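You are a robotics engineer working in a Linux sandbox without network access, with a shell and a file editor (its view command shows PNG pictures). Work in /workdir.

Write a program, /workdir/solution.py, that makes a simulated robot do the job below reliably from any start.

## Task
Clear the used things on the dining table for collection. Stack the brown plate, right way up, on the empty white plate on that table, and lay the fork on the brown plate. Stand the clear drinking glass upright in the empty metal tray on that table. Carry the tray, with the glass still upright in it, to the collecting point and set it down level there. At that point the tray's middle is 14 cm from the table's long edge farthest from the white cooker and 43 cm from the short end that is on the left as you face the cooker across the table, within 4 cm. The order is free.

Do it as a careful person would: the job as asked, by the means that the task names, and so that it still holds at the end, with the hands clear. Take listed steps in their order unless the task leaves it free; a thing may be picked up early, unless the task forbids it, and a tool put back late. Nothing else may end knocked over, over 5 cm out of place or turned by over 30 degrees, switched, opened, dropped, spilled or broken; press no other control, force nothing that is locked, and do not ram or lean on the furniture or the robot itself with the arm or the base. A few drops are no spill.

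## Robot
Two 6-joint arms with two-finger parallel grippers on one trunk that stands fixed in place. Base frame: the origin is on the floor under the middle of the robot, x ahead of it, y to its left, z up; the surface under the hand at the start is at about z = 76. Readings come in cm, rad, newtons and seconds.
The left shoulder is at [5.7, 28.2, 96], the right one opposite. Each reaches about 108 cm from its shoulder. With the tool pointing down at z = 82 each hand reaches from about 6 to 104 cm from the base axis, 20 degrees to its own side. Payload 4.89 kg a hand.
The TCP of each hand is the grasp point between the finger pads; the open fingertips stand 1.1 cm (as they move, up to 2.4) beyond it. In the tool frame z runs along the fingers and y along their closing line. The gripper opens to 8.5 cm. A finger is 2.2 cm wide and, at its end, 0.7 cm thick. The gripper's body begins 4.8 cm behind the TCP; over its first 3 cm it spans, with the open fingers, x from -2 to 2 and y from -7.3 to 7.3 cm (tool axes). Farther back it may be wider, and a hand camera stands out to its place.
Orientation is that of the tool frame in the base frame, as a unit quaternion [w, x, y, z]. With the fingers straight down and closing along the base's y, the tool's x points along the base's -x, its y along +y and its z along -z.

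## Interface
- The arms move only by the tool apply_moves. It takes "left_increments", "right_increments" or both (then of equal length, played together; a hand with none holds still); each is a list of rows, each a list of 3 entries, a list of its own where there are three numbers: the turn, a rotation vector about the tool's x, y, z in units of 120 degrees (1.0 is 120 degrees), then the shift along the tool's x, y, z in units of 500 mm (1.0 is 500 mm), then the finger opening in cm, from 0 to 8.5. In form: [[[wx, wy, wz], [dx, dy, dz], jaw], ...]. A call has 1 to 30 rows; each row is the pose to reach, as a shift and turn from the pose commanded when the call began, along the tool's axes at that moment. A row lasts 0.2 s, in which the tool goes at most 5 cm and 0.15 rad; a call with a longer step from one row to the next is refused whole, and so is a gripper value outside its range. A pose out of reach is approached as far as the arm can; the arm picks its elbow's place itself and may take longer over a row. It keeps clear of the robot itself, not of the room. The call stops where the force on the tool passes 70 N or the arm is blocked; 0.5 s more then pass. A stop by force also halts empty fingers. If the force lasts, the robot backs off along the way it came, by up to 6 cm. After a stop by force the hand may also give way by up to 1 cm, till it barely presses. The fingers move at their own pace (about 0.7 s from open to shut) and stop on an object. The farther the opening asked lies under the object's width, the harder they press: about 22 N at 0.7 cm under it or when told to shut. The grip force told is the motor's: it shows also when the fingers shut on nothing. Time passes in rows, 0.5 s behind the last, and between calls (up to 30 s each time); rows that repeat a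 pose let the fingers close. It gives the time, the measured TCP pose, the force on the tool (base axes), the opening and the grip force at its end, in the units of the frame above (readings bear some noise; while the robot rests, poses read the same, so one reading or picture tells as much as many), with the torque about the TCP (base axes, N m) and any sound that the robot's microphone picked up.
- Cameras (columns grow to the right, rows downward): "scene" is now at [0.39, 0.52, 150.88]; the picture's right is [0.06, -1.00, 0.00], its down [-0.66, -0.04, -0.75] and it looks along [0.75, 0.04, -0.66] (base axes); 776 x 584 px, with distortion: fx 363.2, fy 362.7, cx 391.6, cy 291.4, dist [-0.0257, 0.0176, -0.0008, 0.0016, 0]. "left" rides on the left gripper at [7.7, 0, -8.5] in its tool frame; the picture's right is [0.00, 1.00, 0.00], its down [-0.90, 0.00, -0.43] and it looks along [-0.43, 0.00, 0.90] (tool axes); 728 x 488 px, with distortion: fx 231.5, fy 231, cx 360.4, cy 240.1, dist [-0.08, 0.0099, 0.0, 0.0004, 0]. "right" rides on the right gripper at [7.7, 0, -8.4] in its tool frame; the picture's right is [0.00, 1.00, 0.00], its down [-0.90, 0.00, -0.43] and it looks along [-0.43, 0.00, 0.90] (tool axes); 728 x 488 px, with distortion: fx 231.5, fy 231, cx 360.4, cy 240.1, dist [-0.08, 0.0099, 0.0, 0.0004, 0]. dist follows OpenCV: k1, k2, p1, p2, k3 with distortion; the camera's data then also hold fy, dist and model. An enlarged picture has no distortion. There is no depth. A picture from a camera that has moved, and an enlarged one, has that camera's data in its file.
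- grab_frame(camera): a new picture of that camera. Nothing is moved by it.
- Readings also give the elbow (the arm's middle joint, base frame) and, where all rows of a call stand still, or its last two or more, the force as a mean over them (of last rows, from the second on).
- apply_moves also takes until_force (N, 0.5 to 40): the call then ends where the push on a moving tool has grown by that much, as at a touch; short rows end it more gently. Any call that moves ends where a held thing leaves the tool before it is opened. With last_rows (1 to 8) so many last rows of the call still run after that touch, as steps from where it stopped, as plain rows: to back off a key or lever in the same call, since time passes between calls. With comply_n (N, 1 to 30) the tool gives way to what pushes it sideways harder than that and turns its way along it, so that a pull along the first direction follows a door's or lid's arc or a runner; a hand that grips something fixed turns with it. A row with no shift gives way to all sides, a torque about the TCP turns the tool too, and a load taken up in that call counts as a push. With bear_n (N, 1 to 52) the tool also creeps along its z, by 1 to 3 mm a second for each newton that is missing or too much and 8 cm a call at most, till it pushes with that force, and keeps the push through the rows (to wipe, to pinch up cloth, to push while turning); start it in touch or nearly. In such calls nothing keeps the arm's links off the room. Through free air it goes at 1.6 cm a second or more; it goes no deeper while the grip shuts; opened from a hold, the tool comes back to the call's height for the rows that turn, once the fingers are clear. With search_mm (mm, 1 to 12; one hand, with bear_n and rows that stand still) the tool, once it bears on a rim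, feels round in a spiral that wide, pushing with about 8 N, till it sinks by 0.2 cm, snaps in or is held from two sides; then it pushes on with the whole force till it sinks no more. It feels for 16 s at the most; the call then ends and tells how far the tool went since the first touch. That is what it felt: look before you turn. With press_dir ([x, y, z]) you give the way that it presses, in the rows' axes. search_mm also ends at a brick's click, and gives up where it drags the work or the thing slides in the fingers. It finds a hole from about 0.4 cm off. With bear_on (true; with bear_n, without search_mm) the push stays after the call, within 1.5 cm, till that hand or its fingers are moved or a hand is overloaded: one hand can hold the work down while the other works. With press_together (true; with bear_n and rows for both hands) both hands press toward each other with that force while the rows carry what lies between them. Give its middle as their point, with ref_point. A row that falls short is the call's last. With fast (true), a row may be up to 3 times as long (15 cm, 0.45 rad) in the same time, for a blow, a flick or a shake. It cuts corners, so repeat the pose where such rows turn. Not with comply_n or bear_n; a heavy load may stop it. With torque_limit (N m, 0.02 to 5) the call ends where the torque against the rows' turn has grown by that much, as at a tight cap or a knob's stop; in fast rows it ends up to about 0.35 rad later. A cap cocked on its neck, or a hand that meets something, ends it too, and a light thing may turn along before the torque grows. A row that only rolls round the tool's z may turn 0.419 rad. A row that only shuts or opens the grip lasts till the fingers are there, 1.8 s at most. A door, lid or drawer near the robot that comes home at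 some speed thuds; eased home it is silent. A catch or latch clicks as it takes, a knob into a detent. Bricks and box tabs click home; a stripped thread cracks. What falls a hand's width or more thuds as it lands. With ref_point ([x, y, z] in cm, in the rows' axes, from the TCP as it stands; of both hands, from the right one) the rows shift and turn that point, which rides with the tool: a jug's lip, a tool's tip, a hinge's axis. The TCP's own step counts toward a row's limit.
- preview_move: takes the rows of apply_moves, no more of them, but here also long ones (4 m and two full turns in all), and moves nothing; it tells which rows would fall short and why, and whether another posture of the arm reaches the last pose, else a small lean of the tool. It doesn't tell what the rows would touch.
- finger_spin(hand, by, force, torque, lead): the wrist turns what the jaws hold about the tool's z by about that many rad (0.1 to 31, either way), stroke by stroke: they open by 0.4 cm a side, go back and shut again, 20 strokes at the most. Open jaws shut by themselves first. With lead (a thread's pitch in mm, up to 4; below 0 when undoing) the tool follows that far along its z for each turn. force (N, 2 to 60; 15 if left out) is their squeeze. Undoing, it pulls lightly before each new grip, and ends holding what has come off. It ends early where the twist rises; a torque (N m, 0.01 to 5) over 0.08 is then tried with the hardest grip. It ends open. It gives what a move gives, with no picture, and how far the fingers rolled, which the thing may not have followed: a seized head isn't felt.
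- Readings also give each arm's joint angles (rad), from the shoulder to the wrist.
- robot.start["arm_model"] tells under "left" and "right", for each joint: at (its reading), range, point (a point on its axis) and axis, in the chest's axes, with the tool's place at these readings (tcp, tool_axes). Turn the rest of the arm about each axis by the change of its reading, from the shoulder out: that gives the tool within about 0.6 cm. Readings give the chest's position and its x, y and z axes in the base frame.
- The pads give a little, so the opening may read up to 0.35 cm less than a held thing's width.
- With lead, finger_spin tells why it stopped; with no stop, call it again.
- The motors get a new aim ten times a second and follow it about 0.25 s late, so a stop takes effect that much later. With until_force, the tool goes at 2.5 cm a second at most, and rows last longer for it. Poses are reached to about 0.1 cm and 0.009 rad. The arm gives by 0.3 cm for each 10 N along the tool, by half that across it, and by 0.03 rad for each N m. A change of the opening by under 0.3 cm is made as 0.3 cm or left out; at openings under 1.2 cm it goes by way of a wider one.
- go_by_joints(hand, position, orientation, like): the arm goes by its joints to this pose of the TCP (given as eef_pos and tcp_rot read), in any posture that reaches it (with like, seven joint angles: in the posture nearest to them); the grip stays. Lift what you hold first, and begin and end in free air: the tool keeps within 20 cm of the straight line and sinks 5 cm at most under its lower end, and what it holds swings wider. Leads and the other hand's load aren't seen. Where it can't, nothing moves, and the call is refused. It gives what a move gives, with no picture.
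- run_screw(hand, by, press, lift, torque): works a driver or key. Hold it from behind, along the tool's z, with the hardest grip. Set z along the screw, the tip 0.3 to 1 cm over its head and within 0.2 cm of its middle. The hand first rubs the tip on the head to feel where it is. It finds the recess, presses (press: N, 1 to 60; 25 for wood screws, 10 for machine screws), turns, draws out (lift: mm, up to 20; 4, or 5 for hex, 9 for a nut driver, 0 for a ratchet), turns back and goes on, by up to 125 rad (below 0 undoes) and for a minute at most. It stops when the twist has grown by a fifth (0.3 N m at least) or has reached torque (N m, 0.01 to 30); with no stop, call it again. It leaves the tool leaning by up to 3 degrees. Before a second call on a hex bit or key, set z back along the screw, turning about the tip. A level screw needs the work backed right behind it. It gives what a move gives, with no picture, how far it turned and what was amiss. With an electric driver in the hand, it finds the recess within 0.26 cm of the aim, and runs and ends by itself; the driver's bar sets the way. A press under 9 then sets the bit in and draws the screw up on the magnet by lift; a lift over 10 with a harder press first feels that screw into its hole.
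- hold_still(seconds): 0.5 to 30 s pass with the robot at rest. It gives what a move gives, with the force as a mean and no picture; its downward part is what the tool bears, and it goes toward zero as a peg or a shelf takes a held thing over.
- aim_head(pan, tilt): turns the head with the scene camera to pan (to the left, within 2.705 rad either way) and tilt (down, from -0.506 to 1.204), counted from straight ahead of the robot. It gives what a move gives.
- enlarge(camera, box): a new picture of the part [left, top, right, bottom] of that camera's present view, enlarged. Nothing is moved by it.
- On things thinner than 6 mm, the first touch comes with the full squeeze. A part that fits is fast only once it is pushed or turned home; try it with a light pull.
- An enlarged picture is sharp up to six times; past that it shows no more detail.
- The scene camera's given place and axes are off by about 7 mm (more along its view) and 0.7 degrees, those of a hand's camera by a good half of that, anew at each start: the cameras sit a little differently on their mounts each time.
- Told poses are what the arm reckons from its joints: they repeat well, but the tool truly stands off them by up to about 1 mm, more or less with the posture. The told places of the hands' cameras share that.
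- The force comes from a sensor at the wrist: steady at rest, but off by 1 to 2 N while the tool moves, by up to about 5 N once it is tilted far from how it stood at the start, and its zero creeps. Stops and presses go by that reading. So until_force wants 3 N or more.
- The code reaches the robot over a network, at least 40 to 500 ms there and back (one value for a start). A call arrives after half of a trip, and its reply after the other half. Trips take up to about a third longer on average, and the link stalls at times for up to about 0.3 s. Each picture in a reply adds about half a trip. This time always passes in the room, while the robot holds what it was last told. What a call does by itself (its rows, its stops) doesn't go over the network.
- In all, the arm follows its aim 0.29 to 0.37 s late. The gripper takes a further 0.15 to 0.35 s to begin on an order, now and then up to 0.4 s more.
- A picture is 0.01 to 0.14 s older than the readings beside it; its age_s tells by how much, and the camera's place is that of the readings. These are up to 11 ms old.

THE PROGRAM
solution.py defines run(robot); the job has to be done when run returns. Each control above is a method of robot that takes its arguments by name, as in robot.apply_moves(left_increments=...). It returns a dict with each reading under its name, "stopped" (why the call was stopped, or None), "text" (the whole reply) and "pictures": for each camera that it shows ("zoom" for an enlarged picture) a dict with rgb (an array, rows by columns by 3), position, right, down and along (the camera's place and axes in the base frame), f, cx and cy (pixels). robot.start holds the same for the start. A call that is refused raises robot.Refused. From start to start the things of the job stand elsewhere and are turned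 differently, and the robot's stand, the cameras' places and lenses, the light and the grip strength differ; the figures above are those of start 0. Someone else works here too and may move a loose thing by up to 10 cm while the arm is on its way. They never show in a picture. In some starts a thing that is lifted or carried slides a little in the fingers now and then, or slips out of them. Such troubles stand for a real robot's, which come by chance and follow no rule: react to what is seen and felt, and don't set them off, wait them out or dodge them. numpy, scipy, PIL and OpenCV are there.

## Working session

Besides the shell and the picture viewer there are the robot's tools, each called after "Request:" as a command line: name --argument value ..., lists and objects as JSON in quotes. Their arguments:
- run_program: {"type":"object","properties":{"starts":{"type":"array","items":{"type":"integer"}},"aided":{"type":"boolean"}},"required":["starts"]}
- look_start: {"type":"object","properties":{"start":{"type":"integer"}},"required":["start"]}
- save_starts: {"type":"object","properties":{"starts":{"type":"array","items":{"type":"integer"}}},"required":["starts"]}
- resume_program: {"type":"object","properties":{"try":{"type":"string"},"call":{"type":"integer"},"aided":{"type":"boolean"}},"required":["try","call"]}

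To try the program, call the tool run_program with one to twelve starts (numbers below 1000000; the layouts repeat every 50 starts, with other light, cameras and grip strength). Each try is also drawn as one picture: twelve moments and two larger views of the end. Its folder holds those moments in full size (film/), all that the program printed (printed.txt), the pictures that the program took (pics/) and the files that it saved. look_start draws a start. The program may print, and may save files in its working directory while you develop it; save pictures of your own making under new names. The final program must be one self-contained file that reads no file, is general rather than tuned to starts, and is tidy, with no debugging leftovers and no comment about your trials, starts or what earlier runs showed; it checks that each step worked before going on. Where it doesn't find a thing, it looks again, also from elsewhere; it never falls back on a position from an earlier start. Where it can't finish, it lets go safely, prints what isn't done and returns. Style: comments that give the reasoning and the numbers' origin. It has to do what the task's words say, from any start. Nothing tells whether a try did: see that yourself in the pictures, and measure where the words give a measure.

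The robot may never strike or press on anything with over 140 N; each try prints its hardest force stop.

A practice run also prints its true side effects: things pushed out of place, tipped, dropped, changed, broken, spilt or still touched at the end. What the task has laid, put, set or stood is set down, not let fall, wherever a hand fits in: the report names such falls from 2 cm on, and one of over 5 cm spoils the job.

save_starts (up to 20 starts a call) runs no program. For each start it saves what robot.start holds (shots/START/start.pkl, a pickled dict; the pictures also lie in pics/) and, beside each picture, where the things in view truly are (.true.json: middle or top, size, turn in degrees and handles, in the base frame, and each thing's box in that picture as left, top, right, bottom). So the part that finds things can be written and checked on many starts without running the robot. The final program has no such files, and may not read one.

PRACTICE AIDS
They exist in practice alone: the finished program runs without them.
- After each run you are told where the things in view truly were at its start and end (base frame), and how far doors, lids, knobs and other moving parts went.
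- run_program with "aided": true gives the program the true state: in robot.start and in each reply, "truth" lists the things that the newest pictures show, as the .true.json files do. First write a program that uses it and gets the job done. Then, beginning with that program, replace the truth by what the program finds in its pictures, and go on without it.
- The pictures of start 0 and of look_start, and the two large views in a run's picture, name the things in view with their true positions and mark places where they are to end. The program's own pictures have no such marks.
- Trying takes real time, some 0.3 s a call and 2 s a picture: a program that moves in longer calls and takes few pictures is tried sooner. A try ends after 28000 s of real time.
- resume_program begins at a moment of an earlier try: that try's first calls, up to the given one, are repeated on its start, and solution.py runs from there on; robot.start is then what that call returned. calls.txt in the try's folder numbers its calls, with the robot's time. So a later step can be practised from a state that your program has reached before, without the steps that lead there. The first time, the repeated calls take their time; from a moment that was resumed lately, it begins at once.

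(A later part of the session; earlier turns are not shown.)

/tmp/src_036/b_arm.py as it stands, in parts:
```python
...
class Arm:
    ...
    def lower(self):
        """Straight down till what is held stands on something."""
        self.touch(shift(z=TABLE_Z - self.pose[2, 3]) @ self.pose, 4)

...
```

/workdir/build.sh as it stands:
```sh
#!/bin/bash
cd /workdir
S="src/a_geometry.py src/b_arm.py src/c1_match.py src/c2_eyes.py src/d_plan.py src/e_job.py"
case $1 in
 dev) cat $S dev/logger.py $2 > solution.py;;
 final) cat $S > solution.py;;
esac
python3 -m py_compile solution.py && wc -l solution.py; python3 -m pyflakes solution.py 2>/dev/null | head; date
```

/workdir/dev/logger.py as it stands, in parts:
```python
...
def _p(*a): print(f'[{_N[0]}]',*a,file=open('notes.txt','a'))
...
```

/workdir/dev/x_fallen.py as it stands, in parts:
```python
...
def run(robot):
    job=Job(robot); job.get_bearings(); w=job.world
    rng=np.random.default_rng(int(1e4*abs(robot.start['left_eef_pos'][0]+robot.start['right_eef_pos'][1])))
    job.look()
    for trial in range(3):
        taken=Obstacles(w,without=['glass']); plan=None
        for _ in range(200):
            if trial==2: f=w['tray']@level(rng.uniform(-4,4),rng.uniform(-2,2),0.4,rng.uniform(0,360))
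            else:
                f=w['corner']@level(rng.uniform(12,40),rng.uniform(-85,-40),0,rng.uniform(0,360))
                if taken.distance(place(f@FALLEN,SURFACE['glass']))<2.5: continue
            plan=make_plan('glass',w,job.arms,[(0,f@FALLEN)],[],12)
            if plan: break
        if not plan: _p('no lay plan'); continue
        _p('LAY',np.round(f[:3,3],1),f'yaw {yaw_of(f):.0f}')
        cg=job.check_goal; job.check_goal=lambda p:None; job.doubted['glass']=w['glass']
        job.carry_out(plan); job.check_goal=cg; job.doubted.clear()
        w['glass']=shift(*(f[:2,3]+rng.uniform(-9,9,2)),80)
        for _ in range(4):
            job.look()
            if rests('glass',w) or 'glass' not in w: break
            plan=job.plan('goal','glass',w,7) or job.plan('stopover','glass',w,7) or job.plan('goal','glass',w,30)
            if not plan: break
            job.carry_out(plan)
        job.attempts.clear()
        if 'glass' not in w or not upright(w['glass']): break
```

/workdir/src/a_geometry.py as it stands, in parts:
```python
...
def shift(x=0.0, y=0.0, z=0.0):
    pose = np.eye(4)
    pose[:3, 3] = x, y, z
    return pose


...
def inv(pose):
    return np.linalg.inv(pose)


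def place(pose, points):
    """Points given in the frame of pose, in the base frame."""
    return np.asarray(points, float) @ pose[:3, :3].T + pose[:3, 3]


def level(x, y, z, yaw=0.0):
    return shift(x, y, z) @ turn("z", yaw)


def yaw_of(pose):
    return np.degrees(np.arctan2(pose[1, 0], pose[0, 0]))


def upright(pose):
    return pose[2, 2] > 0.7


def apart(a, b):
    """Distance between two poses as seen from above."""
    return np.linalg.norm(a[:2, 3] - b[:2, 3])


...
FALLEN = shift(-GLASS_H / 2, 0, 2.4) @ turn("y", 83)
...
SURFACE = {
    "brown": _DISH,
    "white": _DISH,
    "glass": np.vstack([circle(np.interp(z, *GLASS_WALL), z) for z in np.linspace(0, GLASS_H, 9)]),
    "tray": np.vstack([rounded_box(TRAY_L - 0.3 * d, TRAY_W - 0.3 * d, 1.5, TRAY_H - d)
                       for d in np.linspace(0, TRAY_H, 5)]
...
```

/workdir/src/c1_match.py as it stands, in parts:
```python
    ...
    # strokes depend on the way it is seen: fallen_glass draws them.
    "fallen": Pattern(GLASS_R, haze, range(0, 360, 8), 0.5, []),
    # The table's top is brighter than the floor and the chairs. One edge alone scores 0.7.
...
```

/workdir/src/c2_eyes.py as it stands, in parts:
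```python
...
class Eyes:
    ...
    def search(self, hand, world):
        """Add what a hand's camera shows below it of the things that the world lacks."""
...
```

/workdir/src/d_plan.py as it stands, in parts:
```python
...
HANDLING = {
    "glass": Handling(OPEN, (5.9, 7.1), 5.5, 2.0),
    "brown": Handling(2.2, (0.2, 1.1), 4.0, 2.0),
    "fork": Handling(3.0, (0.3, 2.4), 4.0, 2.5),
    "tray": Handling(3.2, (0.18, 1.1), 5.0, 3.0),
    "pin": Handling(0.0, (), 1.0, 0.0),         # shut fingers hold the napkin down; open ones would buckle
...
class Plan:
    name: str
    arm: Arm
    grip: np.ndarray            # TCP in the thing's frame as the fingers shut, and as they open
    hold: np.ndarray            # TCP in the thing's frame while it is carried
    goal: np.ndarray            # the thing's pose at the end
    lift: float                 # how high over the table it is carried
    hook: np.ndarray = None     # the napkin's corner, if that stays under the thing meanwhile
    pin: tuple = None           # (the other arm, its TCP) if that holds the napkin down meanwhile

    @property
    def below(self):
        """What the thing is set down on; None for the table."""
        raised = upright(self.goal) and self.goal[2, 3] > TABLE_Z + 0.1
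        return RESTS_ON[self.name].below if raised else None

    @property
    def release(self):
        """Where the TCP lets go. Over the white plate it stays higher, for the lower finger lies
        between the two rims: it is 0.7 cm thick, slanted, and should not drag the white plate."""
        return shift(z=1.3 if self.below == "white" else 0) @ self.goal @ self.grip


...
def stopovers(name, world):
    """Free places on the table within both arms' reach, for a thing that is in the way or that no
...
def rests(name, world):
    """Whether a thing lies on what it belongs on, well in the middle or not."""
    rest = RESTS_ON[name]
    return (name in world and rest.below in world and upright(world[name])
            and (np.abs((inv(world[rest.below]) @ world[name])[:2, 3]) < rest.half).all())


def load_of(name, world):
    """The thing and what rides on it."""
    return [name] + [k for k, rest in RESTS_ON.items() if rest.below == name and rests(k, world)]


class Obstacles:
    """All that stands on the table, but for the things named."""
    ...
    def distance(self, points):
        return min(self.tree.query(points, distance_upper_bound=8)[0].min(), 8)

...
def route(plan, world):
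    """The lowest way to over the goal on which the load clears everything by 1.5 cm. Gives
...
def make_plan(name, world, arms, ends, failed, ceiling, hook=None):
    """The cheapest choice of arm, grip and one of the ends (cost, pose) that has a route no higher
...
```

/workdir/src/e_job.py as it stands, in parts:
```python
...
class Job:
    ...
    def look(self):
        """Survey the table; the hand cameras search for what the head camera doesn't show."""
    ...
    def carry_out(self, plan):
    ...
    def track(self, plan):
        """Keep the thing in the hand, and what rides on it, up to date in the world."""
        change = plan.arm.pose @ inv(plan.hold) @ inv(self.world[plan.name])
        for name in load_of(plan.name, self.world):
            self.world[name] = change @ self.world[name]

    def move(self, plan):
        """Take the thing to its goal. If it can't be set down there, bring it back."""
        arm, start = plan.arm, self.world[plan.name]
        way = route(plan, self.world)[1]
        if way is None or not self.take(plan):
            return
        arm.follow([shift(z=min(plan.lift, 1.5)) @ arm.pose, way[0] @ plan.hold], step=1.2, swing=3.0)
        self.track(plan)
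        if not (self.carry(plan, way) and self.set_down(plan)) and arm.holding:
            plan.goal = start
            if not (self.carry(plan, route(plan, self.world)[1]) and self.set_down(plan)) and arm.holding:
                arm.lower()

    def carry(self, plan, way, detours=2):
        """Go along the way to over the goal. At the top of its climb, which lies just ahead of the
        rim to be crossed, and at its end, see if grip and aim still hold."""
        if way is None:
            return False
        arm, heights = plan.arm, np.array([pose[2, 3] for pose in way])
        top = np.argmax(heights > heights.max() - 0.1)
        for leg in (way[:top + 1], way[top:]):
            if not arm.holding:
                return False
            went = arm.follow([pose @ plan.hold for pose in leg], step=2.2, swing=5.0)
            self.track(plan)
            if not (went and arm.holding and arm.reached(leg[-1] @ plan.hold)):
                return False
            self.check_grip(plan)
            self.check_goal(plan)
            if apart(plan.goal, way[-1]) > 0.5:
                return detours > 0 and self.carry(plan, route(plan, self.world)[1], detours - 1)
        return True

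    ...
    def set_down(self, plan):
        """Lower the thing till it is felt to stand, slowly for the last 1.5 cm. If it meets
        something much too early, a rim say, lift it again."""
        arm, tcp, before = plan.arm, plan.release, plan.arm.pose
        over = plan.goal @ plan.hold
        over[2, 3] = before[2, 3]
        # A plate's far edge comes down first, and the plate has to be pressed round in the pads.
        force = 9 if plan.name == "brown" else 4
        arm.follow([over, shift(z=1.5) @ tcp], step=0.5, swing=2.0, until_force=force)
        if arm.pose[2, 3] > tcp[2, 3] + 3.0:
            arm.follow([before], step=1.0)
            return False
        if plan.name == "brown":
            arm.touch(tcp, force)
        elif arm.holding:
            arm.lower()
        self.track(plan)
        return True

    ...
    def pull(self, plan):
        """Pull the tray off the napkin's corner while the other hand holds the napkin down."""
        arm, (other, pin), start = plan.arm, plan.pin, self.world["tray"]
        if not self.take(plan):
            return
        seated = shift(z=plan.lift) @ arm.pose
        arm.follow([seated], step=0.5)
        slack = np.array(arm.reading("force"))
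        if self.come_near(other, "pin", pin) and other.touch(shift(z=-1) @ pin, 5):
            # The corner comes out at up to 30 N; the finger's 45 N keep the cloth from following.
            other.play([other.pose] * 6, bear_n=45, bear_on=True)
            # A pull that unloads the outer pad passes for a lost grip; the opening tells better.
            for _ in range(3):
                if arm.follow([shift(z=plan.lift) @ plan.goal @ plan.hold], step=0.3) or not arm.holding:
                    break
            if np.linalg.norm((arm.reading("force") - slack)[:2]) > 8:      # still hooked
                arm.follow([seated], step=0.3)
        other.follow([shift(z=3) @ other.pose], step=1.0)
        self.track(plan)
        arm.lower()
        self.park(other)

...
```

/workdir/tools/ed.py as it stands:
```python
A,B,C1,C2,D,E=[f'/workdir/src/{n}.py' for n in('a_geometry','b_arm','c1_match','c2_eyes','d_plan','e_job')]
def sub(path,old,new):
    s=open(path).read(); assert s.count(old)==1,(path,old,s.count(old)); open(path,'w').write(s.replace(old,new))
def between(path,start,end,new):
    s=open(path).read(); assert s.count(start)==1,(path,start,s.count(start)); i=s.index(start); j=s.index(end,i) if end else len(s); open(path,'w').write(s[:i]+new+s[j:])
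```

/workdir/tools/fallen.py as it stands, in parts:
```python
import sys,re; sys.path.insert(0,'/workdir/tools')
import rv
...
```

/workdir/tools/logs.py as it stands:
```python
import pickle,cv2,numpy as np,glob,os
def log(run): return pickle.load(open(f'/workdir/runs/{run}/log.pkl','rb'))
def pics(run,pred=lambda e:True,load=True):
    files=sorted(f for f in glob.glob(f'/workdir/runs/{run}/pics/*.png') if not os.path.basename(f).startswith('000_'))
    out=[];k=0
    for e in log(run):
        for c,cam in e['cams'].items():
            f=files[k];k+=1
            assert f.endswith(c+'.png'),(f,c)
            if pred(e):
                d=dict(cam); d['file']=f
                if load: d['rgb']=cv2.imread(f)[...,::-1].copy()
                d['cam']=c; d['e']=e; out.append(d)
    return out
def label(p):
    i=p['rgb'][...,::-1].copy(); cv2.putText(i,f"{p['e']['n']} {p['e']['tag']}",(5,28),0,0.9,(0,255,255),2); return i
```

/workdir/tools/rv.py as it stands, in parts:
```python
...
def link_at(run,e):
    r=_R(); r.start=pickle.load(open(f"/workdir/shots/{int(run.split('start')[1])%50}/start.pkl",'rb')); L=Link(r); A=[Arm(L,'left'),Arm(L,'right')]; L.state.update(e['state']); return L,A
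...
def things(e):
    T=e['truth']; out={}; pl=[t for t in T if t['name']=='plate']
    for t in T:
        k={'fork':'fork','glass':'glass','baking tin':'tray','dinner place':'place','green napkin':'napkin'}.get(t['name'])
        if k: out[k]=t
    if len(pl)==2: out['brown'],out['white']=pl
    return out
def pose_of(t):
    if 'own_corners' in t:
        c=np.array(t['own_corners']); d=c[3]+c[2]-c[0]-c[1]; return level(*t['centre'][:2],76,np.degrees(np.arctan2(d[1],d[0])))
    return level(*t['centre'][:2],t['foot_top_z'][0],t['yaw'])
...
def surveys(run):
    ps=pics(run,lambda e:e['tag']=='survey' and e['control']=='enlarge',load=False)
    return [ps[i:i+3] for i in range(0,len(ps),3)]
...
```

```bash
cd /workdir && for r in runs/039*; do echo == $r; grep -v "SEARCH\|SURVEY\|close\|sunk\|calib\|corner" $r/notes.txt | cut -c1-130; done
```

```text
== runs/039_start312
[28] LAY [89.1  1.3 76. ] yaw -88
[33]   take True gap 6.68 F [-0.4, 1.1, -0.8] short 0.07
[38]   carry True gap 6.68 F [-1.6, -0.1, -2.8] h4.7
[40]   set_down True gap 6.68 F [-1.0, -0.3, 0.1] dz 0.35
[62] FALLEN (88.9,1.3,76.0)e0.3 yaw -87 [88.6, 1.3, 79.0] 84 6s fa0.02 fa0.03 fa0.05 fa0.11 fa0.83 fa0.73 fa0.12 fa0.38 fa0.33
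[62] PLAN goal glass right lean 69 to (64.4,-14.5) turn 88 1s
[66]   take True gap 6.52 F [-2.4, -0.9, 1.6] short 0.05
[73]   carry True gap 6.52 F [-0.2, 2.4, -1.2] h6.3
[75]   set_down True gap 6.52 F [0.4, 1.9, 0.6] dz 0.12
[83] LAY [87.3 -9.8 76. ] yaw -125
[88]   take True gap 6.48 F [-0.1, 1.3, -0.8] short 0.05
[93]   carry True gap 6.48 F [-2.0, 0.5, -3.4] h7.2
[95]   set_down True gap 6.48 F [-2.1, 0.7, -1.1] dz 0.30
[117] FALLEN (87.6,-10.0,76.0)e0.4 yaw -126 [87.3, -9.8, 79.0] 84 6s fa0.23 fa0.78 fa0.68 fa0.03 fa0.71 fa0.75 fa0.12 fa0.06 fa0.0
[117] PLAN goal glass right lean 54 to (64.4,-14.5) turn 93 1s
[121]   take True gap 6.56 F [-1.9, 0.7, 0.5] short 0.10
[128]   carry True gap 6.52 F [0.5, 1.2, -1.3] h6.3
[130]   set_down True gap 6.52 F [0.4, 1.7, -0.2] dz 0.19
[138] LAY [ 63.6 -15.2  76.4] yaw -83
[143]   take True gap 6.77 F [-0.3, 1.1, 2.4] short 0.03
[148]   carry True gap 6.77 F [-1.5, 0.6, -1.8] h4.7
[150]   set_down True gap 6.77 F [-1.9, -0.1, 0.8] dz 0.33
[172] FALLEN None [63.7, -15.1, 79.4] 84 6s fa0.05 fa0.04 fa0.03 fa0.28 fa0.48 fa0.02 fa0.29 fa0.45 fa0.02
== runs/039_start314
[28] LAY [86.6 -9.4 76. ] yaw -71
[33]   take True gap 6.75 F [0.1, 1.1, -0.3] short 0.10
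[38]   carry True gap 6.67 F [-0.9, -0.1, -0.6] h4.7
[40]   set_down True gap 6.67 F [-0.7, -0.3, 1.7] dz -0.16
[62] FALLEN (87.6,-9.6,76.0)e0.7 yaw -74 [86.9, -9.4, 79.0] 84 6s fa0.04 fa0.24 fa0.59 fa0.12 fa0.75 fa0.73 fa0.07 fa0.10 fa0.05
[62] PLAN goal glass right lean 54 to (62.2,-19.9) turn 86 1s
[66]   take True gap 6.53 F [-0.8, -0.2, 0.1] short 0.06
[73]   carry True gap 6.53 F [0.4, 1.4, -1.5] h6.3
[75]   set_down True gap 6.53 F [0.0, 1.4, 0.2] dz 0.76
[83] LAY [86.8  4.6 76. ] yaw -110
[88]   take True gap 6.75 F [0.1, 1.2, -0.5] short 0.04
[93]   carry True gap 6.72 F [0.0, 0.5, -0.9] h7.0
[95]   set_down True gap 6.72 F [-0.3, 1.0, 1.3] dz -0.52
[117] FALLEN (86.9,4.6,76.0)e0.5 yaw -114 [86.4, 4.8, 79.0] 84 6s fa0.60 fa0.70 fa0.08 fa0.16 fa0.49 fa0.20 fa0.03 fa0.04 fa0.04
[117] PLAN goal glass right lean 53 to (62.3,-19.9) turn 91 2s
[121]   take True gap 6.88 F [-0.5, 0.7, 0.0] short 0.05
[128]   carry True gap 6.72 F [0.3, 1.3, -1.2] h6.2
[130]   set_down True gap 6.72 F [-0.3, 1.2, 0.6] dz -0.20
[138] LAY [ 61.4 -18.1  76.4] yaw -63
[143]   take True gap 6.72 F [0.0, 1.2, 0.2] short 0.04
[148]   carry True gap 6.72 F [-1.3, -1.2, 0.0] h4.7
[150]   set_down True gap 6.72 F [-1.3, -1.0, 2.0] dz -0.17
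[172] FALLEN (61.4,-18.5,76.0)e0.5 yaw -63 [60.9, -18.3, 79.4] 83 5s fa0.07 fa0.10 fa0.07 fa0.10 fa0.60 fa0.51 fa0.14 fa0.27 fa0.0
[172] PLAN goal glass right lean 38 to (62.3,-19.9) turn 86 0s
[176]   take True gap 6.75 F [-1.0, -1.3, 1.3] short 0.04
[183]   carry True gap 6.75 F [0.6, 1.6, -1.7] h4.4
[185]   set_down True gap 6.75 F [0.5, 1.4, -0.1] dz -2.64
== runs/039_start316
[28] LAY [78.2 10.  76. ] yaw -154
[33]   take True gap 6.76 F [2.4, 0.9, 1.2] short 0.05
[39]   carry True gap 6.76 F [5.4, -0.6, 1.9] h4.7
[41]   set_down True gap 6.76 F [4.9, -1.3, 4.0] dz -0.12
[63] FALLEN (78.1,10.3,76.0)e0.3 yaw -157 [78.0, 10.5, 79.0] 84 6s fa0.21 fa0.57 fa0.06 fa0.27 fa1.00 fa0.09 fa0.15 fa0.15 fa0.08
[63] PLAN goal glass left lean 54 to (61.6,-24.2) turn 89 2s
[67]   take True gap 6.56 F [4.5, -0.7, 3.4] short 0.03
[74]   carry True gap 6.48 F [-1.1, 1.0, -2.1] h6.2
[76]   set_down True gap 6.48 F [-1.7, 0.2, -0.1] dz 0.17
[84] LAY [87.8  5.3 76. ] yaw -174
[89]   take True gap 6.76 F [-0.6, 1.5, -0.1] short 0.08
[94]   carry True gap 6.68 F [4.8, 0.1, 2.1] h7.2
[96]   set_down True gap 6.68 F [5.1, 0.3, 2.5] dz -0.58
[104] FALLEN (88.0,4.8,76.0)e0.3 yaw -174 [87.7, 4.9, 79.0] 84 6s fa0.41 fa0.12 fa0.02 fa0.99 fa0.98 fa0.02 fa0.96 fa0.96 fa0.02
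[104] PLAN goal glass left lean 53 to (61.7,-24.1) turn 89 2s
[108]   take True gap 6.80 F [4.4, 0.1, 3.2] short 0.05
[110]   STOP stopped in row 8 (left hand): the held thing left the tool; the commanded pose is now the measured one
[110]   carry FAILED gap 1.64 F [4.0, 3.6, 12.3] h6.2
[111]   carry FAILED gap 0.00 F [1.3, 6.8, 23.8] h4.9
[112]   STOP stopped in row 6 (left hand): the held thing left the tool; the commanded pose is now the measured one
[132] FALLEN (84.6,-1.2,76.0)e0.4 yaw -145 [84.2, -1.1, 79.0] 84 4s fa0.25 fa0.38 fa0.02 fa0.53 fa0.87 fa0.03 fa0.03 fa0.04 fa0.03
[132] PLAN goal glass left lean 54 to (61.7,-24.2) turn 82 1s
[136]   take True gap 6.56 F [4.9, -0.1, 3.5] short 0.02
[143]   carry True gap 6.52 F [-1.4, 1.1, -1.2] h6.2
[145]   set_down True gap 6.52 F [-1.1, 1.1, 0.0] dz -0.09
[153] LAY [ 60.3 -22.7  76.4] yaw -83
[158]   take True gap 6.76 F [1.0, 1.7, 1.3] short 0.07
[163]   carry True gap 6.76 F [1.3, -2.4, -4.2] h4.7
[165]   set_down True gap 6.76 F [1.1, -2.7, -2.4] dz -0.50
[187] FALLEN (60.9,-23.5,76.0)e1.0!! yaw -87 [60.3, -22.7, 79.4] 83 6s fa0.20 fa0.40 fa0.02 fa0.57 fa0.55 fa0.02 fa0.13 fa0.14 fa0
[187] PLAN goal glass right lean 53 to (61.7,-24.1) turn 88 1s
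[191]   take True gap 6.84 F [1.5, -2.4, -2.7] short 0.10
[198]   carry True gap 6.80 F [2.5, 0.8, 0.5] h4.4
[200]   set_down True gap 6.80 F [2.4, 0.2, 1.6] dz 0.32
== runs/039_start318
[38] LAY [83.3 -0.6 76. ] yaw -112
[43]   take True gap 6.67 F [-0.4, 0.4, 3.8] short 0.01
[48]   carry True gap 6.64 F [-3.5, 3.6, -1.8] h4.7
[50]   set_down True gap 6.64 F [-3.7, 3.3, 0.4] dz 0.39
[72] FALLEN (83.3,-0.4,76.0)e0.3 yaw -118 [83.0, -0.4, 79.0] 84 6s fa0.17 fa0.24 fa0.15 fa0.33 fa0.81 fa0.82 fa0.12 fa0.05 fa0.04
[72] PLAN goal glass right lean 54 to (61.2,-20.0) turn 92 2s
[76]   take True gap 6.73 F [-3.4, 3.7, -0.3] short 0.07
[78]   STOP stopped in row 19 (right hand): the held thing left the tool; the commanded pose is now the measured one
[78]   carry FAILED gap 4.96 F [0.1, 0.1, 0.7] h6.2
[79]   carry FAILED gap 0.00 F [-6.6, -0.8, 12.5] h5.0
[96] FALLEN upright [81.0, -6.9, 80.7] 0 6s fa0.65 fa0.70 fa0.02 fa0.87 fa0.87 fa0.02 fa0.48 fa0.35 fa0.03
[96] PLAN goal glass right lean 15 to (61.2,-20.0) turn 6 2s
[101]   take True gap 6.44 F [-0.6, 0.1, 1.0] short 0.07
[111]   carry True gap 6.44 F [-0.4, 0.9, 0.0] h7.2
[111]   carry True gap 6.44 F [-0.4, 0.9, 0.0] h6.1
[113]   set_down True gap 6.44 F [-0.9, 0.6, 1.4] dz -0.08
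[133] LAY [ 80.7 -16.7  76. ] yaw -164
[137]   take FAILED gap 8.47 F [-4.3, 3.7, -1.0] short 4.48
[156] FALLEN upright [60.6, -25.9, 81.1] 0 6s fa0.25 fa0.24 fa0.14 fa0.02 fa0.03 fa0.02 fa0.03 fa0.03 fa0.02
[156] LAY [ 62.1 -23.4  76.4] yaw 172
[161]   take True gap 6.44 F [-1.4, 1.6, -0.4] short 0.08
[166]   carry True gap 6.44 F [-2.2, 2.5, 1.2] h4.7
[168]   set_down True gap 6.44 F [-1.7, 2.2, 2.3] dz 0.59
[190] FALLEN (62.5,-22.4,76.0)e0.2 yaw 174 [62.4, -22.5, 79.4] 84 6s fa0.11 fa0.18 fa0.01 fa0.40 fa0.54 fa0.01 fa0.13 fa0.12 fa0.0
[190] PLAN goal glass right lean 38 to (60.6,-25.9) turn -141 1s
[194]   take True gap 6.79 F [-1.2, 1.5, 2.4] short 0.10
[202]   carry True gap 6.55 F [-1.3, 2.5, 0.5] h4.6
[204]   set_down True gap 6.55 F [-1.3, 1.7, 1.9] dz -0.03
```

```bash
cd /workdir && python3 - <<'EOF'
import glob,re,collections
G=collections.defaultdict(list)
for f in glob.glob('runs/03[3-6]*/notes.txt'):
    name=None
    for l in open(f):
        m=re.search(r'PLAN (\w+) (\w+)',l)
        if m: name=m.group(2)
        m=re.search(r'(take|carry|set_down|pulled) (True |FAILED )?gap ([\d.]+)',l)
        if m: G[name,m.group(1),m.group(2)].append(float(m.group(3)))
for k,v in sorted(G.items(),key=str): v=sorted(v); print(k,len(v),v[:4],v[-3:])
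EOF
```

```text
('brown', 'carry', 'True ') 44 [0.34, 0.35, 0.35, 0.35] [0.53, 0.75, 0.75]
('brown', 'set_down', 'True ') 43 [0.34, 0.35, 0.35, 0.35] [0.49, 0.49, 0.52]
('brown', 'take', 'True ') 43 [0.43, 0.45, 0.47, 0.48] [0.65, 0.68, 0.69]
('fork', 'carry', 'FAILED ') 2 [0.0, 0.0] [0.0, 0.0]
('fork', 'carry', 'True ') 43 [1.39, 1.39, 1.39, 1.39] [1.41, 1.41, 1.45]
('fork', 'set_down', 'True ') 43 [1.39, 1.39, 1.39, 1.39] [1.41, 1.41, 1.45]
('fork', 'take', 'True ') 45 [1.39, 1.39, 1.39, 1.39] [1.41, 1.45, 1.45]
('glass', 'carry', 'FAILED ') 6 [0.0, 0.0, 4.84, 5.4] [5.4, 6.47, 6.47]
('glass', 'carry', 'True ') 60 [6.44, 6.44, 6.44, 6.44] [6.77, 6.79, 6.83]
('glass', 'set_down', 'True ') 60 [6.44, 6.44, 6.44, 6.44] [6.77, 6.79, 6.8]
('glass', 'take', 'True ') 63 [6.44, 6.44, 6.44, 6.44] [6.77, 6.77, 6.77]
('tray', 'carry', 'FAILED ') 5 [0.0, 0.0, 0.0, 0.0] [0.0, 0.0, 0.0]
('tray', 'carry', 'True ') 77 [0.26, 0.26, 0.26, 0.26] [0.33, 0.33, 0.33]
('tray', 'pulled', None) 28 [0.26, 0.26, 0.26, 0.27] [0.29, 0.29, 0.3]
('tray', 'set_down', 'True ') 77 [0.26, 0.26, 0.26, 0.26] [0.3, 0.3, 0.33]
('tray', 'take', 'True ') 110 [0.26, 0.26, 0.26, 0.26] [0.31, 0.31, 0.32]
```

```bash
cd /workdir && python3 - <<'EOF'
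import sys; sys.path.insert(0,'/workdir/tools')
from ed import *
sub(C1,'range(0, 360, 8), 0.5, [])','range(0, 360, 8), 0.45, [])')
sub(D,'''    @property
    def below(self):''','''    @property
    def held(self):
        """Whether the thing is still in the hand: after a slip the fingers close further."""
        return self.arm.holding and self.arm.gap >= HANDLING[self.name].held[0]

    @property
    def below(self):''')
sub(E,'''        if not (self.carry(plan, way) and self.set_down(plan)) and arm.holding:
            plan.goal = start
            if not (self.carry(plan, route(plan, self.world)[1]) and self.set_down(plan)) and arm.holding:
''','''        if not (self.carry(plan, way) and self.set_down(plan)) and plan.held:
            plan.goal = start
            if not (self.carry(plan, route(plan, self.world)[1]) and self.set_down(plan)) and plan.held:
''')
sub(E,'''            if not arm.holding:
                return False
            went''','''            if not plan.held:
                return False
            went''')
sub(E,'if not (went and arm.holding and','if not (went and plan.held and')
sub(E,'''        elif arm.holding:
            arm.lower()
        self.track(plan)''','''        elif plan.held:
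            arm.lower()
        self.track(plan)''')
sub(E,'step=0.3) or not arm.holding:','step=0.3) or not plan.held:')
s=open('/workdir/dev/x_fallen.py').read()
s=s.replace("for trial in range(3):","for trial in range(1):").replace("        for _ in range(4):\n","""        job.look(); plan=None
        for _ in range(100):
            f=w['corner']@level(rng.uniform(12,40),rng.uniform(-85,-40),0,rng.uniform(-40,40))
            if 'glass' not in w or taken.distance(place(f@FALLEN,SURFACE['glass']))<2.5: continue
            plan=make_plan('glass',w,job.arms,[(0,f@FALLEN)],[],12)
            if plan: break
        _p('LAY2',np.round(f[:3,3],1),f'yaw {yaw_of(f):.0f}',bool(plan))
        if plan: job.carry_out(plan)
        for _ in range(5):
""")
open('/workdir/dev/x_fallen2.py','w').write(s)
EOF
./build.sh dev dev/x_fallen2.py
```

```text
1644 solution.py
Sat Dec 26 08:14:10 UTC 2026
```

Request:
run_program --starts '[312,314,316,320]' --aided true

```text
start 312: the program ran to its end; ended at 228 s after 95 calls; force stops 0; side effects: water glass tipped; picture: runs/040_start312/film.png
truly, at the start (base frame, cm): plate middle [65.0, 21.0, 77.4], turned -90.0 degrees; plate middle [91.0, 31.0, 77.4], turned -90.0 degrees; fork middle [81.2, -2.5, 76.4], turned -104.0 degrees; glass middle [92.8, -7.4, 80.7], turned -65.0 degrees; baking tin middle [64.3, -14.5, 78.2], turned -80.0 degrees; dinner place top [70.0, 35.0, 76.0], turned -90.0 degrees
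truly, at the end (base frame, cm): plate middle [65.0, 21.0, 77.4], turned -90.0 degrees; plate middle [91.0, 31.0, 77.4], turned -90.0 degrees; fork middle [81.2, -2.5, 76.4], turned -104.0 degrees; glass middle [90.1, -8.3, 79.0], turned -80.0 degrees; baking tin middle [64.3, -14.5, 78.2], turned -80.0 degrees; dinner place top [70.0, 35.0, 76.0], turned -90.0 degrees; green napkin middle [70.2, -43.1, 76.1], its own corners [[56.3, -32.4, 76.1], [59.2, -56.2, 76.1], [83.2, -53.5, 76.1], [80.3, -29.8, 76.6]], 100% lying open

start 314: the program ran to its end; ended at 225 s after 95 calls; force stops 0; side effects: water glass tipped; picture: runs/040_start314/film.png
truly, at the start (base frame, cm): plate middle [60.0, 21.0, 77.4], turned -90.0 degrees; plate middle [86.0, 31.0, 77.4], turned -90.0 degrees; fork middle [67.8, 1.5, 76.4], turned 6.0 degrees; glass middle [85.4, -16.0, 80.7], turned 174.0 degrees; baking tin middle [62.0, -20.0, 78.3], turned -90.0 degrees; dinner place top [65.0, 35.0, 76.0], turned -90.0 degrees; mug middle [85.8, 47.5, 80.6], turned -60.0 degrees; green napkin middle [65.2, -43.1, 76.1], its own corners [[51.3, -32.4, 76.1], [54.2, -56.2, 76.1], [78.2, -53.5, 76.1], [75.3, -29.8, 76.6]], 100% lying open
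truly, at the end (base frame, cm): plate middle [60.0, 21.0, 77.4], turned -90.0 degrees; plate middle [86.0, 31.0, 77.4], turned -90.0 degrees; fork middle [67.8, 1.5, 76.4], turned 6.0 degrees; glass middle [79.4, 11.0, 79.0], turned 110.0 degrees; baking tin middle [62.0, -20.0, 78.3], turned -90.0 degrees; dinner place top [65.0, 35.0, 76.0], turned -90.0 degrees; green napkin middle [65.2, -43.1, 76.1], its own corners [[51.3, -32.4, 76.1], [54.2, -56.2, 76.1], [78.2, -53.5, 76.1], [75.3, -29.8, 76.6]], 100% lying open; mug middle [85.8, 47.5, 80.6], turned -60.0 degrees
truly, parts that move: egg box lid turns from 0 (shut) to 150 (open) degrees: -0 at the start, -0 to -0 on the way, -0 at the end

start 316: the program ran to its end; ended at 362 s after 151 calls; force stops 0; side effects: none; picture: runs/040_start316/film.png
truly, at the start (base frame, cm): plate middle [60.0, 21.0, 77.4], turned -90.0 degrees; plate middle [86.0, 31.0, 77.4], turned -90.0 degrees; fork middle [66.2, -0.2, 76.4], turned -21.0 degrees; glass middle [84.6, -1.9, 80.7], turned -29.0 degrees; baking tin middle [61.8, -24.1, 78.3], turned 17.0 degrees; dinner place top [65.0, 35.0, 76.0], turned -90.0 degrees; green napkin middle [65.2, -43.1, 76.1], its own corners [[51.3, -32.5, 76.0], [54.2, -56.2, 76.1], [78.2, -53.5, 76.1], [75.3, -29.8, 76.6]], 100% lying open; mug middle [85.8, 47.5, 80.6], turned -60.0 degrees
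truly, at the end (base frame, cm): plate middle [60.0, 21.0, 77.4], turned -90.0 degrees; plate middle [86.0, 31.0, 77.4], turned -90.0 degrees; fork middle [66.2, -0.2, 76.4], turned -21.0 degrees; glass middle [61.7, -24.4, 81.2], turned -112.0 degrees; baking tin middle [61.8, -24.1, 78.3], turned 17.0 degrees; dinner place top [65.0, 35.0, 76.0], turned -90.0 degrees; green napkin middle [65.2, -43.1, 76.1], its own corners [[51.3, -32.4, 76.0], [54.2, -56.2, 76.1], [78.2, -53.5, 76.1], [75.3, -29.8, 76.6]], 100% lying open; mug middle [85.8, 47.5, 80.6], turned -60.0 degrees

start 320: the program ran to its end; ended at 406 s after 151 calls; force stops 0; side effects: none; picture: runs/040_start320/film.png
truly, at the start (base frame, cm): plate middle [63.4, 11.3, 77.4], turned 60.0 degrees; plate middle [91.0, 26.0, 77.4], turned -90.0 degrees; fork middle [66.9, -9.9, 76.4], turned 177.0 degrees; glass middle [93.6, -2.7, 80.7], turned -12.0 degrees; baking tin middle [69.8, -24.8, 78.2], turned 12.0 degrees; dinner place top [70.0, 30.0, 76.0], turned -90.0 degrees; mug middle [90.8, 42.5, 80.6], turned -60.0 degrees; green napkin middle [70.2, -48.1, 76.1], its own corners [[56.3, -37.5, 76.1], [59.2, -61.2, 76.1], [83.2, -58.5, 76.1], [80.3, -34.8, 76.6]], 100% lying open
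truly, at the end (base frame, cm): plate middle [63.4, 11.3, 77.4], turned 60.0 degrees; plate middle [91.0, 26.0, 77.4], turned -90.0 degrees; fork middle [66.9, -9.9, 76.4], turned 177.0 degrees; glass middle [69.8, -25.0, 81.1], turned -93.0 degrees; baking tin middle [69.8, -24.8, 78.2], turned 12.0 degrees; dinner place top [70.0, 30.0, 76.0], turned -90.0 degrees; green napkin middle [70.2, -48.1, 76.1], its own corners [[56.3, -37.5, 76.1], [59.2, -61.2, 76.1], [83.2, -58.5, 76.1], [80.3, -34.8, 76.6]], 100% lying open
```

```bash
cd /workdir && for r in runs/040*; do echo == $r; grep -v "SEARCH\|SURVEY\|close\|sunk\|calib\|corner" $r/notes.txt | cut -c1-130 | tail -n +5; done
```

```text
== runs/040_start312
[62] FALLEN (88.8,1.4,76.0)e0.2 yaw -87 [88.6, 1.4, 79.0] 84 5s fa0.02 fa0.03 fa0.02 fa0.12 fa0.84 fa0.74 fa0.13 fa0.37 fa0.24
[62] LAY2 [90.2 -8.4 76. ] yaw 5 True
[66]   take True gap 6.77 F [-0.3, 1.3, 1.5] short 0.15
[71]   carry True gap 6.77 F [-0.9, 1.4, -1.7] h4.4
[73]   set_down True gap 6.77 F [-0.6, 1.3, 0.6] dz 0.15
[95] FALLEN (90.1,-8.3,76.0)e0.0 yaw 6 [90.1, -8.3, 79.0] 84 7s fa0.03 fa0.29 fa0.06 fa0.11 fa0.71 fa0.12 fa0.09 fa0.73 fa0.13
[95]  plan goal glass none 0s
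[95]  plan stopover glass none 0s
[95]  plan goal glass none 0s
== runs/040_start314
[62] FALLEN (87.6,-8.9,76.0)e0.5 yaw -67 [87.1, -9.1, 79.0] 84 5s fa0.05 fa0.23 fa0.80 fa0.12 fa0.76 fa0.70 fa0.11 fa0.32 fa0.08
[62] LAY2 [79.5 11.  76. ] yaw 0 True
[66]   take True gap 6.75 F [0.0, 0.6, 1.8] short 0.17
[71]   carry True gap 6.75 F [-0.5, -0.1, -0.9] h4.4
[73]   set_down True gap 6.75 F [-0.1, 0.1, 0.6] dz 0.13
[95] FALLEN (79.6,11.1,76.0)e0.2 yaw 3 [79.4, 11.0, 79.0] 84 6s fa0.03 fa0.05 fa0.03 fa0.11 fa0.80 fa0.11 fa0.17 fa0.82 fa0.09
[95]  plan goal glass none 1s
[95]  plan stopover glass none 0s
[95]  plan goal glass none 1s
== runs/040_start316
[63] FALLEN (77.9,10.2,76.0)e0.2 yaw -157 [77.8, 10.4, 79.0] 84 5s fa0.37 fa0.61 fa0.02 fa0.27 fa1.01 fa0.10 fa0.16 fa0.14 fa0.03
[63] LAY2 [79.6  6.8 76. ] yaw -14 True
[67]   take True gap 6.52 F [-0.1, -0.3, 0.2] short 0.08
[73]   carry True gap 6.52 F [-1.1, 0.2, -1.5] h4.4
[75]   set_down True gap 6.52 F [-0.9, 0.7, 0.2] dz 0.01
[97] FALLEN (79.8,6.7,76.0)e0.3 yaw -12 [79.5, 6.8, 79.0] 84 6s fa0.04 fa0.04 fa0.05 fa0.16 fa0.87 fa0.04 fa0.29 fa0.90 fa0.04
[97]  plan goal glass none 0s
[97] PLAN stopover glass left lean 2 to (80.5,14.0) turn -7 0s
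[101]   take True gap 6.76 F [-0.5, 0.3, 0.7] short 0.08
[106]   carry True gap 6.76 F [-0.2, -0.3, -1.3] h4.4
[108]   set_down True gap 6.76 F [-0.2, 0.0, 0.2] dz 0.05
[130] FALLEN (78.7,10.1,76.0)e0.4 yaw -123 [78.3, 10.2, 79.0] 84 6s fa0.39 fa0.37 fa0.07 fa0.84 fa0.85 fa0.03 fa0.17 fa0.12 fa0.05
[130] PLAN goal glass left lean 53 to (61.7,-24.2) turn 79 2s
[134]   take True gap 6.92 F [4.2, -1.3, 3.3] short 0.06
[141]   carry True gap 6.76 F [-1.2, 1.0, -2.0] h6.2
[143]   set_down True gap 6.76 F [-1.1, 1.0, 0.1] dz 0.38
== runs/040_start320
[63] FALLEN (84.6,-9.0,76.0)e0.3 yaw 148 [84.4, -9.2, 79.0] 84 7s fa0.03 fa0.07 fa0.06 fa0.05 fa0.92 fa0.97 fa0.07 fa0.95 fa0.28
[63] LAY2 [81.  -4.1 76. ] yaw -36 True
[67]   take True gap 6.89 F [0.5, -0.7, 3.8] short 0.09
[73]   carry True gap 6.89 F [0.5, -0.2, -1.0] h4.4
[75]   set_down True gap 6.89 F [0.5, 0.1, 2.2] dz 0.00
[97] FALLEN (82.1,-4.2,76.0)e0.8!! yaw -41 [81.3, -3.9, 79.0] 84 6s fa0.01 fa0.03 fa0.00 fa0.43 fa0.91 fa0.06 fa0.92 fa0.94 fa0.05
[97]  plan goal glass none 0s
[97] PLAN stopover glass right lean 2 to (85.3,8.9) turn -7 0s
[101]   take True gap 6.83 F [0.1, -0.3, 0.9] short 0.05
[106]   carry True gap 6.83 F [0.7, -0.2, -0.4] h4.4
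[108]   set_down True gap 6.83 F [-0.1, 0.0, 0.8] dz -0.08
[130] FALLEN (83.0,4.9,76.0)e0.4 yaw -121 [82.6, 4.9, 79.0] 84 6s fa0.25 fa0.32 fa0.07 fa0.69 fa0.75 fa0.05 fa0.23 fa0.18 fa0.11
[130] PLAN goal glass left lean 53 to (69.9,-24.8) turn 83 2s
[134]   take True gap 6.89 F [-0.2, -0.6, 0.3] short 0.02
[141]   carry True gap 6.89 F [-0.3, 0.9, -1.3] h6.2
[143]   set_down True gap 6.89 F [-0.1, 0.7, 1.0] dz 0.01
```

```bash
cd /workdir && cat > /tmp/t.py <<'EOF'
import sys; sys.path.insert(0,'/workdir/tools')
from rv import *
for run,f in (('040_start312',level(90.1,-8.3,76,6)),('040_start314',level(79.6,11.1,76,3))):
    L=pickle.load(open(f'/workdir/runs/{run}/log.pkl','rb')); e=L[-1]
    link,A=link_at(run,e); S=surveys(run)[0]; T={}
    for p in S: T.update(things(p['e']))
    w={k:pose_of(T[k]) for k in('brown','white','tray','fork')}; w['corner']=shift(*(np.array(T['white']['centre'][:2])+(-38,39)),76)
    err={c:np.eye(4) for c in('scene','left','right')}
    w['others']=np.array([[200,0,76.]]); w['glass']=f@FALLEN
    E=stopovers('glass',w); print(run,len(E),{tuple(np.round((p@inv(FALLEN))[:2,3])) for _,p in E})
    print(make_plan('glass',w,A,E,[],30) is not None)
    taken=Obstacles(w,without=['glass'])
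    for yaw in range(90,271,30):
        p=level(*f[:3,3],yaw)@FALLEN; print(yaw,round(taken.distance(place(p,SURFACE['glass'])),1),make_plan('glass',w,A,[(0,p)],[],30) is not None)
EOF
python3 /tmp/t.py
```

```text
040_start312 0 set()
False
90 5.4 False
120 4.1 False
150 4.0 False
180 4.0 False
210 4.1 False
240 5.3 True
270 6.1 True
040_start314 0 set()
False
90 3.4 True
120 4.3 True
150 5.7 True
180 5.1 True
210 3.3 True
240 3.3 True
270 3.1 True
```

```bash
cd /workdir && python3 - <<'EOF'
import sys; sys.path.insert(0,'/workdir/tools')
from ed import *
between(D,'def stopovers(name, world):','def rests(','''def stopovers(name, world):
    """Free places on the table within both arms' reach, for a thing that is in the way or that no
    one arm can bring to its goal. Near ones on the left are farthest from the tray's way."""
    if upright(world[name]):
        room, places = 4.5, [((x - y) / 5, world["corner"] @ level(x, y, 0, yaw)) for x, y, yaw in
                             product((14, 22, 30), range(-76, -50, 8), range(0, 360, 30))]
        places = [(cost, pose) for cost, pose in places if apart(pose, world[name]) > 5]
    else:
        # A glass that lies is only turned round: it is stood up from the side of its mouth.
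        middle = (world[name] @ inv(FALLEN))[:3, 3]
        room, places = 1.5, [(abs(yaw - 180) / 15, level(*middle, yaw) @ FALLEN) for yaw in range(90, 271, 30)]
    taken = Obstacles(world, without=load_of(name, world))
    return [(cost, pose) for cost, pose in places if taken.distance(place(pose, SURFACE[name])) > room]


''')
EOF
python3 /tmp/t.py | grep -A1 "^040"; ./build.sh dev dev/x_fallen2.py
```

```text
040_start312 7 {(np.float64(90.0), np.float64(-8.0))}
True
--
040_start314 7 {(np.float64(80.0), np.float64(11.0))}
True
1646 solution.py
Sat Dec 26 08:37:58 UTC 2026
```

Request:
run_program --starts '[312,314]' --aided true

```text
start 312: the program ran to its end; ended at 371 s after 149 calls; force stops 0; side effects: none; picture: runs/041_start312/film.png
truly, at the start (base frame, cm): plate middle [65.0, 21.0, 77.4], turned -90.0 degrees; plate middle [91.0, 31.0, 77.4], turned -90.0 degrees; fork middle [81.2, -2.5, 76.4], turned -104.0 degrees; glass middle [92.8, -7.4, 80.7], turned -65.0 degrees; baking tin middle [64.3, -14.5, 78.2], turned -80.0 degrees; dinner place top [70.0, 35.0, 76.0], turned -90.0 degrees
truly, at the end (base frame, cm): plate middle [65.0, 21.0, 77.4], turned -90.0 degrees; plate middle [91.0, 31.0, 77.4], turned -90.0 degrees; fork middle [81.2, -2.5, 76.4], turned -104.0 degrees; glass middle [64.5, -14.5, 81.1], turned -67.0 degrees; baking tin middle [64.3, -14.5, 78.2], turned -80.0 degrees; dinner place top [70.0, 35.0, 76.0], turned -90.0 degrees; green napkin middle [70.2, -43.1, 76.1], its own corners [[56.3, -32.4, 76.1], [59.2, -56.2, 76.1], [83.2, -53.5, 76.1], [80.3, -29.8, 76.6]], 100% lying open

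start 314: the program ran to its end; ended at 336 s after 136 calls; force stops 0; side effects: none; picture: runs/041_start314/film.png
truly, at the start (base frame, cm): plate middle [60.0, 21.0, 77.4], turned -90.0 degrees; plate middle [86.0, 31.0, 77.4], turned -90.0 degrees; fork middle [67.8, 1.5, 76.4], turned 6.0 degrees; glass middle [85.4, -16.0, 80.7], turned 174.0 degrees; baking tin middle [62.0, -20.0, 78.3], turned -90.0 degrees; dinner place top [65.0, 35.0, 76.0], turned -90.0 degrees; mug middle [85.8, 47.5, 80.6], turned -60.0 degrees; green napkin middle [65.2, -43.1, 76.1], its own corners [[51.3, -32.4, 76.1], [54.2, -56.2, 76.1], [78.2, -53.5, 76.1], [75.3, -29.8, 76.6]], 100% lying open
truly, at the end (base frame, cm): plate middle [60.0, 21.0, 77.4], turned -90.0 degrees; plate middle [86.0, 31.0, 77.4], turned -90.0 degrees; fork middle [64.1, -0.3, 76.4], turned 24.0 degrees; glass middle [62.4, -20.1, 81.2], turned 84.0 degrees; baking tin middle [62.0, -20.0, 78.3], turned -90.0 degrees; dinner place top [65.0, 35.0, 76.0], turned -90.0 degrees; green napkin middle [65.2, -43.1, 76.1], its own corners [[51.3, -32.4, 76.0], [54.2, -56.2, 76.1], [78.2, -53.5, 76.1], [75.3, -29.8, 76.6]], 100% lying open; mug middle [85.8, 47.5, 80.6], turned -60.0 degrees
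truly, parts that move: egg box lid turns from 0 (shut) to 150 (open) degrees: -0 at the start, -0 to -0 on the way, -0 at the end
```

```bash
cd /workdir && grep -v "SEARCH\|close\|sunk\|calib\|corner" runs/041_start314/notes.txt | sed 's/brown(.*tray/tray/; s/ | .*//' | cut -c1-170 | tail -n +2; ./build.sh dev
```

```text
[28] LAY [86.3 -9.5 76. ] yaw -71
[33]   take True gap 6.75 F [-0.3, 1.0, -0.1] short 0.06
[38]   carry True gap 6.75 F [-0.5, -0.2, -1.0] h4.7
[40]   set_down True gap 6.75 F [-1.0, -0.1, 0.9] dz -0.24
[48] SURVEY 10s tray(62.3,-19.9,76.0 y90)e0.3 glassNone fork(67.8,1.6,76.0 y7)e0.1 napkin(65.6,-43.3,76.0 y6)e0.5
[62] FALLEN (87.5,-9.4,76.0)e0.7 yaw -65 [86.8, -9.3, 79.0] 84 6s fa0.05 fa0.24 fa0.59 fa0.11 fa0.73 fa0.71 fa0.06 fa0.10 fa0.06
[62] LAY2 [79.3 10.8 76. ] yaw 0 True
[66]   take True gap 6.72 F [-2.5, 0.2, 2.8] short 0.14
[71]   carry True gap 6.67 F [-0.6, -0.4, -1.7] h4.4
[73]   set_down True gap 6.67 F [-0.3, 0.2, 0.7] dz 0.22
[81] SURVEY 10s tray(62.3,-19.9,76.0 y90)e0.3 glassNone fork(67.8,1.7,76.0 y7)e0.2 napkin(65.7,-43.3,76.0 y6)e0.5
[95] FALLEN (79.6,11.3,76.0)e0.9!! yaw -0 [78.8, 11.1, 79.0] 84 6s fa0.03 fa0.06 fa0.04 fa0.12 fa0.77 fa0.11 fa0.15 fa0.76 fa0.06
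[95]  plan goal glass none 1s
[95] PLAN stopover glass left lean 2 to (84.4,11.3) turn -0 1s
[99]   take True gap 6.80 F [-0.1, -0.4, 1.1] short 0.10
[105]   carry True gap 6.53 F [-2.5, -1.0, 5.5] h4.4
[107]   set_down True gap 6.53 F [0.3, -1.3, 1.7] dz 2.08
[115] SURVEY 10s tray(62.3,-19.9,76.0 y90)e0.3 glass(69.4,10.5,76.0)e10.7!! fork(64.0,-0.2,76.0 y25)e0.2 napkin(65.7,-43.3,76.0 y6)e0.5
[115] FALLEN (80.2,11.3,76.0)e0.1 yaw -180 [80.1, 11.3, 79.0] 84 6s fa0.27 fa0.46 fa0.09 fa0.16 fa0.79 fa0.08 fa0.16 fa0.05 fa0.05
[115] PLAN goal glass left lean 40 to (62.3,-19.9) turn 92 2s
[119]   take True gap 6.53 F [0.7, 0.6, -1.6] short 0.08
[126]   carry True gap 6.45 F [-0.4, -1.6, -3.2] h6.2
[128]   set_down True gap 6.45 F [-0.4, -1.6, -1.5] dz 0.15
[136] SURVEY 9s tray(62.2,-19.9,76.0 y90)e0.2 glass(62.7,-20.1,76.4)e0.3 fork(64.0,-0.1,76.0 y24)e0.2 napkin(65.7,-43.3,76.0 y6)e0.5
1606 solution.py
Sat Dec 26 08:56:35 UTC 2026
```

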